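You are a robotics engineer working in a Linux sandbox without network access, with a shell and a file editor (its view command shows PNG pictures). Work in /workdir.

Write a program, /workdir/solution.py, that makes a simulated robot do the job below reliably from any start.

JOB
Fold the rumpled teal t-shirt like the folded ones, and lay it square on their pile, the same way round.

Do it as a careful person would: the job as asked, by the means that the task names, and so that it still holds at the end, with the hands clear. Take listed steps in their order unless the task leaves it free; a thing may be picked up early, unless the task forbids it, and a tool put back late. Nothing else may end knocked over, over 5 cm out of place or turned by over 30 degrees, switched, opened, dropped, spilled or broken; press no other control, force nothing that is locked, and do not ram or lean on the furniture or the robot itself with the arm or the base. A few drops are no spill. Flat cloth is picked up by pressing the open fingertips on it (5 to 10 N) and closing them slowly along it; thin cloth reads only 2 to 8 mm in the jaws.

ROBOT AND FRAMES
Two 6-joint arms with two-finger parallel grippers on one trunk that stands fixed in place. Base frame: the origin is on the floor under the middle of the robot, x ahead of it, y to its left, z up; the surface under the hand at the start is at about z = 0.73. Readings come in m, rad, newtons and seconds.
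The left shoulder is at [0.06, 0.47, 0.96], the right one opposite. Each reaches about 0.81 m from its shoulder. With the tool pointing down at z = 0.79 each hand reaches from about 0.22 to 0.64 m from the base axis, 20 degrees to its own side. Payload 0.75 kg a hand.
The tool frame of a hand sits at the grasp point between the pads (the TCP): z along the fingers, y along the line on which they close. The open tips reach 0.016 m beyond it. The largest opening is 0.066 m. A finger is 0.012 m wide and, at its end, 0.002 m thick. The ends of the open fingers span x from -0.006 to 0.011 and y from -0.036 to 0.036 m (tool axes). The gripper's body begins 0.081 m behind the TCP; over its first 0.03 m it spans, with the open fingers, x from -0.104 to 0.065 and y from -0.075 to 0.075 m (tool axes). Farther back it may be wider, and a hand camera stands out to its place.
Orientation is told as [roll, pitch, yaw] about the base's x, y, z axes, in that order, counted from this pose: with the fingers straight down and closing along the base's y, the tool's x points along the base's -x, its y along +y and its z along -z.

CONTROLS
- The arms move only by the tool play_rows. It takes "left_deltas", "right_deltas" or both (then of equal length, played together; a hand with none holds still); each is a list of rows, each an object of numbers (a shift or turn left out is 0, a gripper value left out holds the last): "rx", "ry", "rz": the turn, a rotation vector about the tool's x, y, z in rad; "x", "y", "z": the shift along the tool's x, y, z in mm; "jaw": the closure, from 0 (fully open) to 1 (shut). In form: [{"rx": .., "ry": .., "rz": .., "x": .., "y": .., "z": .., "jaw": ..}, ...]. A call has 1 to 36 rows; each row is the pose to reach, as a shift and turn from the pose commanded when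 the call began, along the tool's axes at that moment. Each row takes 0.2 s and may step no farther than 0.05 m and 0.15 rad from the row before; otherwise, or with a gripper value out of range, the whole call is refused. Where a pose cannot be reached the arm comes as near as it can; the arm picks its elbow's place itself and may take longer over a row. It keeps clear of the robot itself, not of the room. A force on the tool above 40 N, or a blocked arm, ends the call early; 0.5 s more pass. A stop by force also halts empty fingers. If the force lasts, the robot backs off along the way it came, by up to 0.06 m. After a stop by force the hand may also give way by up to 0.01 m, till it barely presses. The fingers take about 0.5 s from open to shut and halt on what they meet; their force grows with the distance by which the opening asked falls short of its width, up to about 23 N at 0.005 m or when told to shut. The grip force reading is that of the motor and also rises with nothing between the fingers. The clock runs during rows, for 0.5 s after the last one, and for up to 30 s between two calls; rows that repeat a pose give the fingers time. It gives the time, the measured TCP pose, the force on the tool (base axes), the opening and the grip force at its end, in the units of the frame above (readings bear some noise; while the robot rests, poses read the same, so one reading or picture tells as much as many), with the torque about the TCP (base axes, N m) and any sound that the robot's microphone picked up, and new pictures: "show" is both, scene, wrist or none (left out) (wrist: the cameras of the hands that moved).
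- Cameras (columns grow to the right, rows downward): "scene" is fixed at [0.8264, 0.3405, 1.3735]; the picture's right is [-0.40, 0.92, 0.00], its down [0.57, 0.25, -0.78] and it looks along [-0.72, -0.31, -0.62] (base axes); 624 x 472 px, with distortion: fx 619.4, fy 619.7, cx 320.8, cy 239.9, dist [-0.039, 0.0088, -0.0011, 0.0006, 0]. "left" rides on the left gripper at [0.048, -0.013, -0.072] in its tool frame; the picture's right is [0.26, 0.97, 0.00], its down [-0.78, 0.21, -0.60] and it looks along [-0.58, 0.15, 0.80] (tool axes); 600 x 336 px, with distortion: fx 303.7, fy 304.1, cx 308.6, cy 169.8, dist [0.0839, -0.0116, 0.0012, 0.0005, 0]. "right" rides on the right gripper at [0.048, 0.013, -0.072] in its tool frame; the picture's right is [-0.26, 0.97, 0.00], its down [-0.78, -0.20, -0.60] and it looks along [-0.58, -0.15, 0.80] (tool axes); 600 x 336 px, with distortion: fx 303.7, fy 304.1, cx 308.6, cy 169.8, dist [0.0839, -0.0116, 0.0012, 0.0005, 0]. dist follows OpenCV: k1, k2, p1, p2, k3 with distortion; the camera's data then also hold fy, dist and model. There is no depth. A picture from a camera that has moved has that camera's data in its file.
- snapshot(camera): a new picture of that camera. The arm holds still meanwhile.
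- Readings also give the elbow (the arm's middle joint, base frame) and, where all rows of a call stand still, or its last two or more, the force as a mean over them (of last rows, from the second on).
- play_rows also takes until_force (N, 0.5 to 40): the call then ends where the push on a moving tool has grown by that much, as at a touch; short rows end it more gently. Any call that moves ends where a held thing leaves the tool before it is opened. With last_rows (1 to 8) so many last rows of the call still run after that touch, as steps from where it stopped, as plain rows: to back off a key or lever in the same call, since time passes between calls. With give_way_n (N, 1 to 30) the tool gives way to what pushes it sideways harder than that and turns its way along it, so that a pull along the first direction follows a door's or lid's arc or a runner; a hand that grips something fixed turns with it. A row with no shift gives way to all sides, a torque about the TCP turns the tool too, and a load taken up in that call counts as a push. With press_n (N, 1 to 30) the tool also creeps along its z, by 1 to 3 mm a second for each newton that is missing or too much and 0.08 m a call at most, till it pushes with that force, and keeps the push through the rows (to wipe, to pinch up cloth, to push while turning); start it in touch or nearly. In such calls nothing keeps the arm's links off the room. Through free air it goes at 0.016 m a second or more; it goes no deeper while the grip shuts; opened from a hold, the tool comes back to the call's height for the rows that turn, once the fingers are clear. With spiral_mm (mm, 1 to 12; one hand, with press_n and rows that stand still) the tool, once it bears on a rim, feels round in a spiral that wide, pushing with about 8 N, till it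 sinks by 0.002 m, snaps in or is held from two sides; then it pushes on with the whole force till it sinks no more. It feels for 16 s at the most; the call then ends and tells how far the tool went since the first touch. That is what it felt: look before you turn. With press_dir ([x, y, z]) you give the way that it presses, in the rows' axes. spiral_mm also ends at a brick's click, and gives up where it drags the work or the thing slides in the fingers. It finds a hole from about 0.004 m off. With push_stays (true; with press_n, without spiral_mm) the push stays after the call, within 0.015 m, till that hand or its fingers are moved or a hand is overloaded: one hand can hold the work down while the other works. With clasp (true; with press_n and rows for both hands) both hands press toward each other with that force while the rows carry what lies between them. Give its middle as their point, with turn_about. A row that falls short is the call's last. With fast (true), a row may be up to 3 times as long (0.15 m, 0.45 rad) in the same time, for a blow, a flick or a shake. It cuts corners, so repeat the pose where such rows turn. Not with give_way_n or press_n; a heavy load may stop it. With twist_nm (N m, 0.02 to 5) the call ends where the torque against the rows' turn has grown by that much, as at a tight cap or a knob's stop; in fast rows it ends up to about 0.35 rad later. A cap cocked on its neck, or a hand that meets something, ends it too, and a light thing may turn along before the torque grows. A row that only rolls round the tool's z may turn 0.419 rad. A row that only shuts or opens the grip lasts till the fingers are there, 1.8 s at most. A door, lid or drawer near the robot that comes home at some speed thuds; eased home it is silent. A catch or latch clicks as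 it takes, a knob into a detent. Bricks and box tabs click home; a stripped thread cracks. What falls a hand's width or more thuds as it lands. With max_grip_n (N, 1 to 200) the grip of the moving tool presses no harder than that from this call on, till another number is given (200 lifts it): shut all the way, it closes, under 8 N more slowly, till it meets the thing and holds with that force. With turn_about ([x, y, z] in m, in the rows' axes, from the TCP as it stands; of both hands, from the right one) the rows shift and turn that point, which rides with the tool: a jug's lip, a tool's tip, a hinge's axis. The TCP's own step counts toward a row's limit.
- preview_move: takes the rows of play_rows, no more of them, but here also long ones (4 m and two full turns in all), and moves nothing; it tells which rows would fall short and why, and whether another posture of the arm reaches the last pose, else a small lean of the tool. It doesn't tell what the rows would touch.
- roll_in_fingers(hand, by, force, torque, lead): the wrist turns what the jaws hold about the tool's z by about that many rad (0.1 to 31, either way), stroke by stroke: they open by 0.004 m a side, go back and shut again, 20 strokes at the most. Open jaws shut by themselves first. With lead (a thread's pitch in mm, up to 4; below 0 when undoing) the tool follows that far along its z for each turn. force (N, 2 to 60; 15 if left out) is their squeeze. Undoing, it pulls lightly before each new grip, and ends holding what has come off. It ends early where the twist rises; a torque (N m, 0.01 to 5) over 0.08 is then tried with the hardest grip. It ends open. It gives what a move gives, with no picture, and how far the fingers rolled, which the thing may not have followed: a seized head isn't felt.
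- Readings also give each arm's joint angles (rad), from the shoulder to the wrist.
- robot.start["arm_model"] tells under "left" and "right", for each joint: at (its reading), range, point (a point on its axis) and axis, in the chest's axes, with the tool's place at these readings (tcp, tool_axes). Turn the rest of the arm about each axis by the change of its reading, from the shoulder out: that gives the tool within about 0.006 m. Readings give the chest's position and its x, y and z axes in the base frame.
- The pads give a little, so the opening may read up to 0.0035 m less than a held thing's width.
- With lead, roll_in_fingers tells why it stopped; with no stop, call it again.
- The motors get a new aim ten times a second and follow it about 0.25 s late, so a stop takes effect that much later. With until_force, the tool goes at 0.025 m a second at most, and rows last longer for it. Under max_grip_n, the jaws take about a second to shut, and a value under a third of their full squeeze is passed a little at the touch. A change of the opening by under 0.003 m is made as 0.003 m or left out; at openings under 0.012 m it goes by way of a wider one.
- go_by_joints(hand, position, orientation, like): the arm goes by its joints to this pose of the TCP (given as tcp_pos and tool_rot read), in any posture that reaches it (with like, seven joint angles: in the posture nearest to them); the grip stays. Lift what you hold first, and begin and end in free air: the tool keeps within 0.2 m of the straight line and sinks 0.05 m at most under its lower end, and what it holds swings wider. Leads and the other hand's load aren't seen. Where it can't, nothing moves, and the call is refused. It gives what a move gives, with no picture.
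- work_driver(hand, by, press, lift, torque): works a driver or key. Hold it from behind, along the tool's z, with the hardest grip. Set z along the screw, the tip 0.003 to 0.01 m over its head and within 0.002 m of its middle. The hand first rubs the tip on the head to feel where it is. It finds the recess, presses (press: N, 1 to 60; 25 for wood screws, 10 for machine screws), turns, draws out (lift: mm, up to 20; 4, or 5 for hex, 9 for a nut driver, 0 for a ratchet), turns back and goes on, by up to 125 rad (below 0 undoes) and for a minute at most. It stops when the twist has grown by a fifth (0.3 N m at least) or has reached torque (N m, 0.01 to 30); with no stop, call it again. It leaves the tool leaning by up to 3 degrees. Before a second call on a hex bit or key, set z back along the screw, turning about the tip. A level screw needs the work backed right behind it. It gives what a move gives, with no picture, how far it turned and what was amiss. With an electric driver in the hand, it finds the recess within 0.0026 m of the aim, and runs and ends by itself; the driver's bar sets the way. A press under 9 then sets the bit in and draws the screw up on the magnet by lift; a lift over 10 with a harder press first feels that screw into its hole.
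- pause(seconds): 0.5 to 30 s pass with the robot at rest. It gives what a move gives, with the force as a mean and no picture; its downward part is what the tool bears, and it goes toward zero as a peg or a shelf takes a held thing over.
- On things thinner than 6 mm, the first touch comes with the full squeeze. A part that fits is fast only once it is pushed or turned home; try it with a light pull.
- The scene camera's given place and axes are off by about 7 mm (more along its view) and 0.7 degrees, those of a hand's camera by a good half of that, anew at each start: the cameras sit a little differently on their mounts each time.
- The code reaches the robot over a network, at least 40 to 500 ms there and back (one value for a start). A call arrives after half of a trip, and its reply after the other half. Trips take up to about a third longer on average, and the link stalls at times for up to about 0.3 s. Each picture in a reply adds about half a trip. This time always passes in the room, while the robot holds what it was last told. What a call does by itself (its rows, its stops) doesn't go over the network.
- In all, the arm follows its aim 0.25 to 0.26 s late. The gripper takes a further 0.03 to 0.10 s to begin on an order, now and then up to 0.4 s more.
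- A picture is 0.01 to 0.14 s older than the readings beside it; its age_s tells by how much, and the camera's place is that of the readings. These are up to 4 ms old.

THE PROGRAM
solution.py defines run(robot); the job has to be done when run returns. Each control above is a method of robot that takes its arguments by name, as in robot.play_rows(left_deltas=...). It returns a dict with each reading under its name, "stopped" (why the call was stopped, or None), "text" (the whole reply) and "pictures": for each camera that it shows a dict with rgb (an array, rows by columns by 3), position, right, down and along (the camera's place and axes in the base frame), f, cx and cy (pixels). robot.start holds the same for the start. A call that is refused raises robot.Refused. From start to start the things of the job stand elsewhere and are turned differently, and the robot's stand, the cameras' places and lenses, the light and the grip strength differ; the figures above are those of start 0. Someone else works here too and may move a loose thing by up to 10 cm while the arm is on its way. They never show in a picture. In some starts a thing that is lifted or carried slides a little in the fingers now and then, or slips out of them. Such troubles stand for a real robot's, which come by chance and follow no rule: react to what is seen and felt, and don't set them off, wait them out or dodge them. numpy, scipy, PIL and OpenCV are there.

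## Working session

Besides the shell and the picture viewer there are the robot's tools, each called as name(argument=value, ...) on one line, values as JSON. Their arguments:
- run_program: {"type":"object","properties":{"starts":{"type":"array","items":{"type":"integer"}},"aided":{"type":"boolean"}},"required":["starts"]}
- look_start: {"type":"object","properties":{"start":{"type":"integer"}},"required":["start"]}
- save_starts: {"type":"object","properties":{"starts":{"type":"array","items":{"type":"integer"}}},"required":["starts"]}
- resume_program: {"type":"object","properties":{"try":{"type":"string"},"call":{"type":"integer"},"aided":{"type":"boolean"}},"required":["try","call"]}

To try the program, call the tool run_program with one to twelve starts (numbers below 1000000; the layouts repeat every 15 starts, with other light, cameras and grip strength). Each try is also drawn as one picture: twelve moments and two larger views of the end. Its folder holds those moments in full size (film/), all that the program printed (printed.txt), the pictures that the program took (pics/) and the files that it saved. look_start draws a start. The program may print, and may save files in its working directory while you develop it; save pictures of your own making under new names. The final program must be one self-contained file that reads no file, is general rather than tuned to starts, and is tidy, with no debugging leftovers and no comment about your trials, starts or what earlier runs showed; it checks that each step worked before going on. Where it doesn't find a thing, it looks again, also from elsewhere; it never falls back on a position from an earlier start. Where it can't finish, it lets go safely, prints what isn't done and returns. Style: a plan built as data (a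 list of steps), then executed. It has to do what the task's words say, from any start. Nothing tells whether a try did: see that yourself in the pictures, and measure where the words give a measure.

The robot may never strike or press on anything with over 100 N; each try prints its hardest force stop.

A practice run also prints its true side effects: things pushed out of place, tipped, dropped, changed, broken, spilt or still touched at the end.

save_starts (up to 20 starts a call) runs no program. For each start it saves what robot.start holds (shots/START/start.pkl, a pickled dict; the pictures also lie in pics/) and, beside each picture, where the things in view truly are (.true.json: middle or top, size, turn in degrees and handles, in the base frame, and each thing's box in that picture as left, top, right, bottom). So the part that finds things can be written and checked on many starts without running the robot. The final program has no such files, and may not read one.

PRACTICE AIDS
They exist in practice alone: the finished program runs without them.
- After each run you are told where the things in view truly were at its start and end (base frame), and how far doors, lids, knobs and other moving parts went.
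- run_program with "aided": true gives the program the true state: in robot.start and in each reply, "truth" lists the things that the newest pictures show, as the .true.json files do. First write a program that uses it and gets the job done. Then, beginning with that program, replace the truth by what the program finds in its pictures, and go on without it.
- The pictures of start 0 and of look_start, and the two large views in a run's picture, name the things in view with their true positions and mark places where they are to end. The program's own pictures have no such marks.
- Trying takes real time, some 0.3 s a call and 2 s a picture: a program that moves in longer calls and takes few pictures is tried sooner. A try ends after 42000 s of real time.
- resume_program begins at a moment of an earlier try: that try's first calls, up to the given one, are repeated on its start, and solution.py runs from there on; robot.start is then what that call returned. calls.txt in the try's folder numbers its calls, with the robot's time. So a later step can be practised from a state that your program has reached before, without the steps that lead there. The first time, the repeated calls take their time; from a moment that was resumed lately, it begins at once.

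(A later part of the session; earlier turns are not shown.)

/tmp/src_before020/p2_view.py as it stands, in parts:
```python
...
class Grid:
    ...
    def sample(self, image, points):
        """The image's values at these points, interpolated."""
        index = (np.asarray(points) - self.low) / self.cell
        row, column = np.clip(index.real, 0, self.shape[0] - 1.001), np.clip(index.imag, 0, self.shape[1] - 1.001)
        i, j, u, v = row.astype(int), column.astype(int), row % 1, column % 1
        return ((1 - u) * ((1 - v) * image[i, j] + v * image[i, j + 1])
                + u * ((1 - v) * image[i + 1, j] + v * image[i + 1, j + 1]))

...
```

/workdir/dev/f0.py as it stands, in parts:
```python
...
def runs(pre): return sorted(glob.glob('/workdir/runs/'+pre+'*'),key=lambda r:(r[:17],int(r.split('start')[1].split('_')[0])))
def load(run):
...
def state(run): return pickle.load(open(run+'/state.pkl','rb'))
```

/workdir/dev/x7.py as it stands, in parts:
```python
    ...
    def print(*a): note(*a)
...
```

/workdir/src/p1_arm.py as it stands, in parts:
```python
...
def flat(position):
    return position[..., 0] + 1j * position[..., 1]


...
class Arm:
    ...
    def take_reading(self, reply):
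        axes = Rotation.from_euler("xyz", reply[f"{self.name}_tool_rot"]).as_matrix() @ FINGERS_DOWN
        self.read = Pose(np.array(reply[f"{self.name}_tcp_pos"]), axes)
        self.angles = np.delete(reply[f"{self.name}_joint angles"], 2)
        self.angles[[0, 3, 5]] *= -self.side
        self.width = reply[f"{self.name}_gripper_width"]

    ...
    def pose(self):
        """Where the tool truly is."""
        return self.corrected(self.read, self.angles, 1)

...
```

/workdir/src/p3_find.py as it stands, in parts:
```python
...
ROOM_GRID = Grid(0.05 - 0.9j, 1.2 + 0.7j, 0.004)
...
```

View /workdir/viz/a.png

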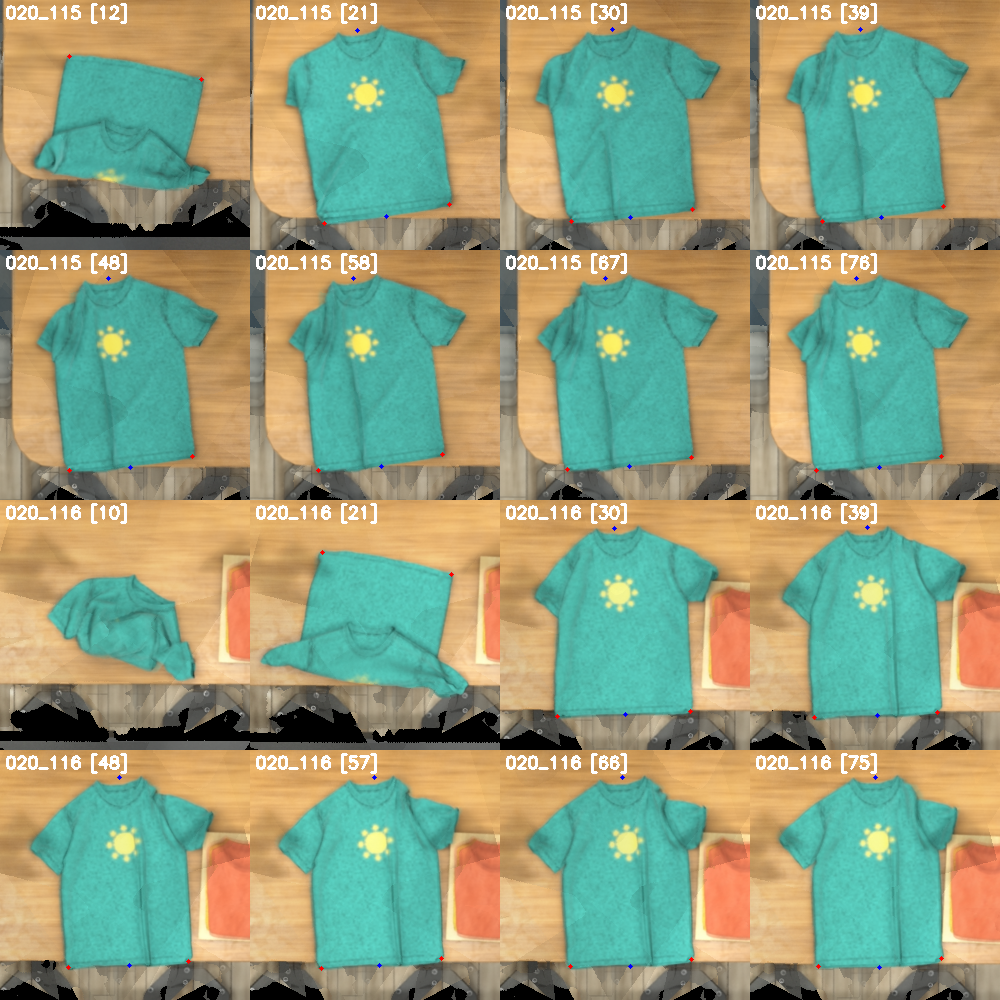

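```bash
cd /workdir; cat > dev/f17.py <<'E'
exec(open('/workdir/dev/f0.py').read())
for r in runs(sys.argv[1]):
    log,arms,views=load(r); T=state(r)['table']; print(r)
    for i,o in enumerate(log):
        if o.get('tag') in sys.argv[2].split(',') and 'goal' in o:
            for a in arms:
                g=o['goal'][a.name]; tipz=(g[0]+0.016*g[1][:,2])[2]
                if tipz<0.732:
                    a.take_reading(o); p=a.pose(); tip=p.position+0.016*p.axes[:,2]; gt=g[0]+0.016*g[1][:,2]
                    print(i,o['tag'],a.name[0],'tip',tip,'miss',(tip-gt)*1000,'edge %.3f'%ROOM_GRID.sample(T,flat(tip)),'yz %.2f xz %.2f'%(p.axes[2,1],p.axes[2,0]),'goal yz %.2f'%g[1][2,1],'w',a.width,'F',o[a.name+'_ft_force'])
E
python dev/f17.py 020_start11[56] fold_side | cut -c1-190; python dev/f17.py 020_start1[01][1357] halve,tuck_side | cut -c1-190
```

```text
/workdir/runs/020_start115
26 fold_side l tip [0.664 0.153 0.737] miss [ 5.364 -1.164  9.995] edge 0.169 yz -0.01 xz -0.58 goal yz -0.00 w 0.0038 F [-11.7, 8.1, 10.7]
26 fold_side r tip [0.291 0.101 0.734] miss [ 2.804  4.122 11.506] edge 0.023 yz 0.17 xz -0.02 goal yz 0.15 w 0.0 F [-2.0, -5.9, 12.8]
27 fold_side l tip [0.665 0.152 0.737] miss [ 5.497 -1.245 10.004] edge 0.170 yz -0.01 xz -0.58 goal yz -0.00 w 0.0038 F [-9.3, 6.5, 11.0]
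27 fold_side r tip [0.292 0.103 0.734] miss [ 4.13   5.506 15.542] edge 0.024 yz 0.18 xz -0.02 goal yz 0.15 w 0.0 F [-3.4, -6.2, 16.4]
28 fold_side l tip [0.665 0.152 0.737] miss [ 5.653 -1.391 10.005] edge 0.170 yz -0.01 xz -0.58 goal yz -0.00 w 0.0038 F [-9.6, 5.3, 11.4]
28 fold_side r tip [0.294 0.105 0.733] miss [ 5.36   7.637 19.484] edge 0.026 yz 0.18 xz -0.03 goal yz 0.15 w 0.0 F [1.1, -0.8, 16.8]
35 fold_side l tip [0.666 0.155 0.737] miss [ 4.255 -1.438 10.154] edge 0.167 yz -0.01 xz -0.58 goal yz -0.00 w 0.0043 F [-1.3, 0.9, 10.0]
35 fold_side r tip [0.296 0.123 0.735] miss [ 5.394  4.242 11.827] edge 0.028 yz 0.16 xz -0.18 goal yz 0.15 w 0.0 F [-0.3, -1.6, 12.1]
36 fold_side l tip [0.666 0.155 0.736] miss [ 4.325 -1.465  9.93 ] edge 0.167 yz -0.01 xz -0.58 goal yz -0.00 w 0.0043 F [-9.9, 6.8, 11.6]
36 fold_side r tip [0.297 0.125 0.735] miss [ 6.207  6.098 16.063] edge 0.029 yz 0.17 xz -0.19 goal yz 0.15 w 0.0 F [5.6, 12.3, 14.7]
37 fold_side l tip [0.666 0.154 0.737] miss [ 4.512 -1.67  10.035] edge 0.168 yz -0.02 xz -0.58 goal yz -0.00 w 0.0043 F [-9.0, 5.5, 10.5]
37 fold_side r tip [0.298 0.125 0.735] miss [ 7.343  5.836 20.088] edge 0.030 yz 0.17 xz -0.19 goal yz 0.15 w 0.0 F [-4.2, -13.2, 16.3]
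44 fold_side l tip [0.658 0.161 0.737] miss [ 5.682 -3.817 10.045] edge 0.161 yz -0.01 xz -0.58 goal yz 0.00 w 0.0044 F [-15.0, 10.0, 10.9]
44 fold_side r tip [0.292 0.129 0.734] miss [ 4.373  4.464 11.992] edge 0.024 yz 0.32 xz -0.02 goal yz 0.30 w 0.0 F [-4.6, -13.6, 14.0]
45 fold_side l tip [0.658 0.161 0.737] miss [ 5.899 -4.16  10.073] edge 0.161 yz -0.01 xz -0.58 goal yz 0.00 w 0.0044 F [-12.1, 9.1, 9.7]
45 fold_side r tip [0.292 0.133 0.734] miss [ 4.172  8.514 15.908] edge 0.024 yz 0.33 xz -0.03 goal yz 0.30 w 0.0 F [7.5, 13.7, 15.5]
46 fold_side l tip [0.659 0.161 0.737] miss [ 6.046 -4.095  9.991] edge 0.161 yz -0.01 xz -0.58 goal yz 0.00 w 0.0044 F [-0.9, 0.6, 8.4]
46 fold_side r tip [0.292 0.134 0.734] miss [ 4.119  9.768 19.934] edge 0.024 yz 0.33 xz -0.03 goal yz 0.30 w 0.0 F [-0.1, -3.9, 16.6]
54 fold_side l tip [0.647 0.171 0.732] miss [ 3.435 -2.56   6.921] edge 0.151 yz 0.02 xz 0.45 goal yz -0.00 w 0.005 F [-4.0, 2.7, 9.4]
54 fold_side r tip [0.29  0.137 0.735] miss [ 4.042  4.202 11.856] edge 0.022 yz 0.30 xz -0.17 goal yz 0.29 w 0.0 F [-5.0, -16.5, 11.8]
55 fold_side l tip [0.647 0.171 0.732] miss [ 3.531 -2.648  6.921] edge 0.151 yz 0.01 xz 0.45 goal yz -0.00 w 0.005 F [-3.6, 2.1, 9.9]
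55 fold_side r tip [0.29  0.14  0.735] miss [ 4.274  7.004 16.242] edge 0.022 yz 0.31 xz -0.18 goal yz 0.29 w 0.0 F [4.4, 7.2, 13.3]
56 fold_side l tip [0.647 0.171 0.732] miss [ 3.601 -2.682  6.824] edge 0.151 yz 0.01 xz 0.45 goal yz -0.00 w 0.005 F [-3.1, 2.9, 9.6]
56 fold_side r tip [0.292 0.141 0.735] miss [ 6.103  8.077 20.213] edge 0.024 yz 0.31 xz -0.18 goal yz 0.29 w 0.0 F [-3.7, -13.3, 17.7]
63 fold_side l tip [0.632 0.182 0.735] miss [ 3.775 -8.201 10.924] edge 0.140 yz -0.03 xz -0.32 goal yz -0.00 w 0.0066 F [-13.4, 5.8, 11.4]
63 fold_side r tip [0.291 0.143 0.735] miss [ 4.428  4.594 11.846] edge 0.023 yz 0.30 xz -0.17 goal yz 0.29 w 0.0 F [-3.9, -10.5, 11.9]
64 fold_side l tip [0.632 0.182 0.735] miss [ 3.761 -8.202 10.921] edge 0.140 yz -0.03 xz -0.32 goal yz -0.00 w 0.0066 F [-12.5, 4.4, 11.6]
64 fold_side r tip [0.291 0.144 0.735] miss [ 4.483  5.673 15.982] edge 0.023 yz 0.31 xz -0.18 goal yz 0.29 w 0.0 F [-5.5, -13.9, 13.3]
65 fold_side l tip [0.632 0.182 0.735] miss [ 3.858 -8.182 10.821] edge 0.140 yz -0.02 xz -0.32 goal yz -0.00 w 0.0066 F [-10.5, 5.1, 11.9]
65 fold_side r tip [0.292 0.148 0.735] miss [ 6.162  9.507 20.103] edge 0.024 yz 0.32 xz -0.18 goal yz 0.29 w 0.0 F [1.6, 5.0, 14.1]
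72 fold_side l tip [0.636 0.184 0.735] miss [ 3.329 -7.805 10.518] edge 0.138 yz -0.02 xz -0.32 goal yz 0.00 w 0.0065 F [-0.5, -1.0, 11.6]
72 fold_side r tip [0.294 0.152 0.735] miss [ 5.103  4.955 12.298] edge 0.026 yz 0.31 xz -0.17 goal yz 0.29 w 0.0 F [-4.7, -14.9, 11.6]
73 fold_side l tip [0.636 0.184 0.735] miss [ 3.334 -7.8   10.52 ] edge 0.138 yz -0.02 xz -0.32 goal yz 0.00 w 0.0065 F [-1.5, -1.9, 11.4]
73 fold_side r tip [0.295 0.154 0.735] miss [ 6.315  6.901 16.249] edge 0.027 yz 0.32 xz -0.18 goal yz 0.29 w 0.0 F [-6.3, -22.2, 13.7]
74 fold_side l tip [0.636 0.184 0.735] miss [ 3.337 -7.799 10.42 ] edge 0.138 yz -0.02 xz -0.32 goal yz 0.00 w 0.0065 F [-2.0, -0.7, 12.4]
74 fold_side r tip [0.296 0.156 0.735] miss [ 7.024  8.679 20.182] edge 0.028 yz 0.32 xz -0.18 goal yz 0.29 w 0.0 F [-3.4, -11.0, 14.9]
90 fold_side l tip [ 0.297 -0.112  0.733] miss [ 3.475 -4.379  9.949] edge 0.029 yz -0.17 xz -0.18 goal yz -0.15 w 0.0 F [-2.5, 7.7, 11.3]
90 fold_side r tip [ 0.682 -0.111  0.739] miss [ 5.07   4.811 11.626] edge 0.166 yz 0.01 xz -0.69 goal yz -0.00 w 0.003 F [-8.3, -5.4, 10.0]
91 fold_side l tip [ 0.298 -0.114  0.733] miss [ 4.318 -5.639 13.943] edge 0.030 yz -0.17 xz -0.18 goal yz -0.15 w 0.001 F [0.5, 0.4, 15.0]
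91 fold_side r tip [ 0.682 -0.111  0.739] miss [ 5.174  4.826 11.632] edge 0.166 yz 0.01 xz -0.69 goal yz -0.00 w 0.003 F [-7.7, -5.5, 7.6]
92 fold_side l tip [ 0.299 -0.116  0.733] miss [ 5.436 -7.989 17.907] edge 0.031 yz -0.18 xz -0.18 goal yz -0.15 w 0.0019 F [2.3, -5.5, 16.4]
92 fold_side r tip [ 0.682 -0.111  0.739] miss [ 5.295  4.884 11.533] edge 0.166 yz 0.01 xz -0.69 goal yz -0.00 w 0.003 F [-6.6, -4.2, 8.3]
110 fold_side l tip [0.388 0.237 0.731] miss [ 5.476 -3.694  8.11 ] edge 0.085 yz 0.03 xz 0.12 goal yz -0.00 w 0.0037 F [-3.2, 2.8, 18.4]
110 fold_side r tip [ 0.366 -0.127  0.733] miss [ 8.528  3.256 10.616] edge 0.098 yz -0.03 xz -0.03 goal yz 0.00 w 0.0038 F [0.8, -1.8, 19.5]
128 fold_side l tip [0.344 0.252 0.731] miss [ 8.45  -3.065  9.303] edge 0.053 yz 0.04 xz -0.04 goal yz -0.00 w 0.0065 F [0.1, 3.8, 25.4]
128 fold_side r tip [ 0.379 -0.113  0.734] miss [ 3.076  6.63  12.013] edge 0.111 yz -0.03 xz -0.03 goal yz -0.00 w 0.0042 F [-7.8, -8.0, 18.2]
/workdir/runs/020_start116
35 fold_side l tip [ 0.283 -0.11   0.732] miss [ 0.262 -0.912  8.797] edge 0.019 yz -0.15 xz 0.14 goal yz -0.15 w 0.0 F [-8.0, 15.5, 8.4]
35 fold_side r tip [ 0.669 -0.081  0.739] miss [ 4.875  5.004 11.123] edge 0.175 yz 0.01 xz -0.70 goal yz -0.00 w 0.0029 F [-5.4, -4.7, 9.0]
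36 fold_side l tip [ 0.283 -0.111  0.732] miss [ 0.702 -2.478 12.559] edge 0.019 yz -0.16 xz 0.14 goal yz -0.15 w 0.0 F [-4.4, 12.0, 11.0]
36 fold_side r tip [ 0.669 -0.081  0.738] miss [ 4.889  4.953 11.019] edge 0.175 yz 0.01 xz -0.70 goal yz -0.00 w 0.0029 F [-5.0, -3.5, 8.2]
37 fold_side l tip [ 0.283 -0.112  0.732] miss [ 0.31  -3.676 16.565] edge 0.019 yz -0.17 xz 0.14 goal yz -0.15 w 0.0 F [-8.4, 19.0, 15.0]
37 fold_side r tip [ 0.669 -0.081  0.738] miss [ 5.001  4.985 11.041] edge 0.175 yz 0.01 xz -0.70 goal yz -0.00 w 0.0029 F [-4.3, -3.1, 8.2]
44 fold_side l tip [ 0.287 -0.123  0.732] miss [ 2.971 -4.791  9.693] edge 0.023 yz -0.31 xz -0.02 goal yz -0.30 w 0.0 F [-4.1, 10.4, 12.6]
44 fold_side r tip [ 0.665 -0.092  0.739] miss [ 5.475  7.143 11.096] edge 0.179 yz 0.01 xz -0.70 goal yz -0.00 w 0.0041 F [-8.7, -6.7, 9.7]
45 fold_side l tip [ 0.288 -0.125  0.732] miss [ 3.018 -7.121 13.819] edge 0.024 yz -0.32 xz -0.02 goal yz -0.30 w 0.0 F [8.2, -14.2, 14.1]
45 fold_side r tip [ 0.665 -0.092  0.739] miss [ 5.572  7.246 11.09 ] edge 0.179 yz 0.01 xz -0.70 goal yz -0.00 w 0.0041 F [-8.3, -5.5, 7.6]
46 fold_side l tip [ 0.288 -0.125  0.732] miss [ 3.301 -6.812 17.823] edge 0.024 yz -0.32 xz -0.02 goal yz -0.30 w 0.0 F [-2.9, 8.9, 16.2]
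46 fold_side r tip [ 0.665 -0.092  0.739] miss [ 5.578  7.33  11.092] edge 0.179 yz 0.01 xz -0.70 goal yz -0.00 w 0.0041 F [-6.8, -4.9, 9.0]
53 fold_side l tip [ 0.288 -0.129  0.732] miss [ 3.17  -4.451  9.837] edge 0.024 yz -0.31 xz -0.01 goal yz -0.30 w 0.0 F [-2.7, 7.5, 11.4]
53 fold_side r tip [ 0.651 -0.101  0.737] miss [ 3.743  5.255 10.92 ] edge 0.193 yz 0.01 xz -0.59 goal yz 0.00 w 0.0041 F [-7.2, -6.5, 9.5]
54 fold_side l tip [ 0.29  -0.131  0.732] miss [ 5.113 -6.856 13.926] edge 0.026 yz -0.32 xz -0.02 goal yz -0.30 w 0.0 F [-4.6, 10.9, 11.2]
54 fold_side r tip [ 0.651 -0.101  0.737] miss [ 3.738  5.292 10.927] edge 0.193 yz 0.01 xz -0.59 goal yz 0.00 w 0.0041 F [-6.9, -5.4, 9.2]
55 fold_side l tip [ 0.29  -0.132  0.732] miss [ 4.906 -7.459 17.721] edge 0.026 yz -0.32 xz -0.02 goal yz -0.30 w 0.0 F [-6.8, 16.0, 14.4]
55 fold_side r tip [ 0.651 -0.101  0.737] miss [ 3.819  5.243 10.902] edge 0.193 yz 0.01 xz -0.59 goal yz 0.00 w 0.0041 F [-10.9, -8.8, 9.2]
62 fold_side l tip [ 0.288 -0.134  0.732] miss [ 1.722 -3.121  9.906] edge 0.024 yz -0.31 xz -0.01 goal yz -0.30 w 0.0 F [-2.7, 6.3, 11.9]
62 fold_side r tip [ 0.644 -0.117  0.738] miss [ 3.976  5.072 11.083] edge 0.200 yz 0.02 xz -0.59 goal yz 0.00 w 0.0046 F [-5.9, -3.9, 10.0]
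63 fold_side l tip [ 0.289 -0.136  0.732] miss [ 2.607 -4.743 13.823] edge 0.025 yz -0.32 xz -0.01 goal yz -0.30 w 0.0 F [-4.9, 12.0, 12.2]
63 fold_side r tip [ 0.644 -0.117  0.737] miss [ 3.971  5.166 10.977] edge 0.200 yz 0.02 xz -0.59 goal yz 0.00 w 0.0046 F [-5.5, -4.2, 10.1]
64 fold_side l tip [ 0.29  -0.138  0.732] miss [ 3.745 -6.533 17.795] edge 0.026 yz -0.32 xz -0.02 goal yz -0.30 w 0.0 F [-5.4, 12.1, 16.0]
64 fold_side r tip [ 0.644 -0.117  0.737] miss [ 4.067  5.27  10.971] edge 0.200 yz 0.02 xz -0.59 goal yz 0.00 w 0.0046 F [-4.3, -3.2, 10.5]
71 fold_side l tip [ 0.285 -0.137  0.732] miss [ 0.619 -2.924  8.838] edge 0.021 yz -0.31 xz 0.14 goal yz -0.29 w 0.0 F [-4.0, 9.8, 12.1]
71 fold_side r tip [ 0.663 -0.116  0.737] miss [ 3.376  4.305 10.647] edge 0.181 yz 0.02 xz -0.58 goal yz -0.00 w 0.0041 F [-15.6, -10.4, 10.3]
72 fold_side l tip [ 0.287 -0.139  0.732] miss [ 2.635 -4.26  12.734] edge 0.023 yz -0.32 xz 0.14 goal yz -0.29 w 0.0 F [-4.6, 8.3, 11.9]
72 fold_side r tip [ 0.663 -0.116  0.737] miss [ 3.472  4.543 10.544] edge 0.181 yz 0.02 xz -0.58 goal yz -0.00 w 0.0041 F [-13.7, -8.3, 9.2]
73 fold_side l tip [ 0.287 -0.141  0.732] miss [ 2.715 -6.018 16.678] edge 0.023 yz -0.32 xz 0.14 goal yz -0.29 w 0.0 F [-9.6, 19.8, 14.7]
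73 fold_side r tip [ 0.664 -0.116  0.737] miss [ 3.689  4.491 10.553] edge 0.180 yz 0.02 xz -0.58 goal yz -0.00 w 0.0041 F [-11.4, -7.3, 9.1]
80 fold_side l tip [ 0.292 -0.143  0.734] miss [ 3.645 -4.17  10.955] edge 0.028 yz -0.30 xz -0.17 goal yz -0.29 w 0.0024 F [-3.3, 10.3, 12.6]
80 fold_side r tip [ 0.665 -0.126  0.737] miss [ 1.979  5.839 10.436] edge 0.179 yz 0.02 xz -0.59 goal yz 0.00 w 0.0043 F [-3.7, -1.7, 9.3]
/workdir/runs/020_start105
45 tuck_side l tip [0.485 0.305 0.73 ] miss [ 5.638 -1.051  8.453] edge 0.153 yz -0.04 xz 0.01 goal yz 0.00 w 0.0032 F [-5.0, 1.9, 18.3]
45 tuck_side r tip [ 0.529 -0.061  0.733] miss [3.717 3.078 7.349] edge 0.165 yz 0.02 xz 0.45 goal yz -0.00 w 0.0058 F [-4.4, -3.9, 10.4]
54 halve l tip [0.526 0.111 0.732] miss [ 5.426 -1.731  9.087] edge 0.283 yz -0.16 xz 0.12 goal yz -0.15 w 0.002 F [5.4, -2.3, 12.2]
54 halve r tip [0.367 0.1   0.738] miss [ 5.161  3.092 11.729] edge 0.164 yz 0.00 xz -0.59 goal yz -0.00 w 0.0076 F [-1.0, -0.4, 11.1]
55 halve l tip [0.526 0.11  0.732] miss [ 5.646 -3.361 13.297] edge 0.283 yz -0.16 xz 0.12 goal yz -0.15 w 0.0047 F [-4.2, 2.7, 13.7]
55 halve r tip [0.367 0.1   0.738] miss [ 5.158  3.223 11.729] edge 0.164 yz 0.01 xz -0.59 goal yz -0.00 w 0.0076 F [-0.9, -0.9, 10.9]
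/workdir/runs/020_start107
35 tuck_side l tip [0.516 0.078 0.732] miss [ 1.273 -5.227  7.334] edge 0.152 yz -0.02 xz 0.31 goal yz 0.00 w 0.0038 F [3.5, -1.2, 10.9]
35 tuck_side r tip [ 0.436 -0.28   0.732] miss [ 5.355  4.651 10.114] edge 0.264 yz -0.02 xz -0.02 goal yz 0.00 w 0.004 F [-7.5, -2.5, 21.8]
44 halve l tip [ 0.339 -0.063  0.736] miss [ 5.511 -5.448 10.617] edge 0.171 yz -0.01 xz -0.46 goal yz 0.00 w 0.0 F [0.9, 0.6, 12.3]
44 halve r tip [ 0.493 -0.092  0.734] miss [ 3.648  3.069 10.529] edge 0.255 yz 0.02 xz 0.14 goal yz 0.00 w 0.0064 F [-5.6, -3.7, 12.4]
45 halve l tip [ 0.34  -0.064  0.736] miss [ 6.287 -6.062 14.062] edge 0.172 yz -0.01 xz -0.46 goal yz 0.00 w 0.0022 F [-0.8, 3.4, 13.4]
45 halve r tip [ 0.493 -0.092  0.734] miss [ 3.745  3.088 10.525] edge 0.255 yz 0.02 xz 0.14 goal yz 0.00 w 0.0064 F [-2.8, -3.1, 12.9]
46 halve l tip [ 0.342 -0.065  0.735] miss [ 7.994 -7.021 17.65 ] edge 0.174 yz -0.02 xz -0.47 goal yz 0.00 w 0.0018 F [1.1, -2.2, 14.6]
46 halve r tip [ 0.493 -0.091  0.734] miss [ 3.748  3.208 10.431] edge 0.255 yz 0.02 xz 0.14 goal yz 0.00 w 0.0064 F [-2.9, -2.3, 12.9]
/workdir/runs/020_start111
35 tuck_side l tip [0.391 0.159 0.731] miss [ 2.774 -4.444  8.975] edge 0.063 yz -0.01 xz 0.04 goal yz -0.00 w 0.0041 F [-5.1, 4.3, 18.7]
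35 tuck_side r tip [ 0.554 -0.176  0.732] miss [2.51  2.273 9.697] edge 0.194 yz 0.03 xz 0.00 goal yz -0.00 w 0.0037 F [-11.9, -8.6, 12.9]
44 halve l tip [ 0.497 -0.009  0.736] miss [ 3.692 -7.168 13.599] edge 0.231 yz -0.33 xz -0.01 goal yz -0.30 w 0.0061 F [-4.5, 5.6, 11.3]
44 halve r tip [ 0.343 -0.075  0.735] miss [ 4.775  6.601 10.611] edge 0.179 yz 0.01 xz -0.33 goal yz 0.00 w 0.0078 F [-1.9, -5.3, 17.5]
/workdir/runs/020_start113
35 tuck_side l tip [0.43  0.283 0.731] miss [ 3.396 -2.726  9.324] edge 0.139 yz -0.02 xz 0.02 goal yz -0.00 w 0.0047 F [-6.2, 1.2, 21.0]
35 tuck_side r tip [ 0.518 -0.068  0.733] miss [3.822 6.175 8.386] edge 0.234 yz 0.02 xz 0.32 goal yz -0.00 w 0.0068 F [4.4, 2.8, 11.3]
44 halve l tip [0.494 0.098 0.733] miss [ 2.917 -2.039  9.485] edge 0.258 yz -0.02 xz 0.13 goal yz 0.00 w 0.0058 F [-0.9, -0.2, 13.7]
44 halve r tip [0.344 0.072 0.737] miss [ 3.022  8.343 11.773] edge 0.172 yz 0.02 xz -0.46 goal yz -0.00 w 0.0058 F [-4.3, -11.4, 9.8]
/workdir/runs/020_start115
101 tuck_side l tip [0.516 0.236 0.731] miss [ 4.802 -3.456  9.196] edge 0.086 yz -0.03 xz 0.02 goal yz -0.00 w 0.0025 F [-4.1, 3.2, 14.8]
101 tuck_side r tip [ 0.494 -0.125  0.733] miss [ 3.244  5.683 10.741] edge 0.226 yz -0.02 xz -0.02 goal yz 0.00 w 0.0034 F [-9.4, -7.1, 13.4]
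119 tuck_side l tip [0.474 0.273 0.731] miss [ 3.22  -3.954  8.739] edge 0.049 yz -0.02 xz 0.03 goal yz -0.00 w 0.0026 F [-7.0, 1.4, 18.5]
119 tuck_side r tip [ 0.509 -0.087  0.735] miss [ 1.834  4.974 10.916] edge 0.241 yz -0.02 xz -0.32 goal yz 0.00 w 0.0034 F [-5.8, -4.6, 13.5]
```

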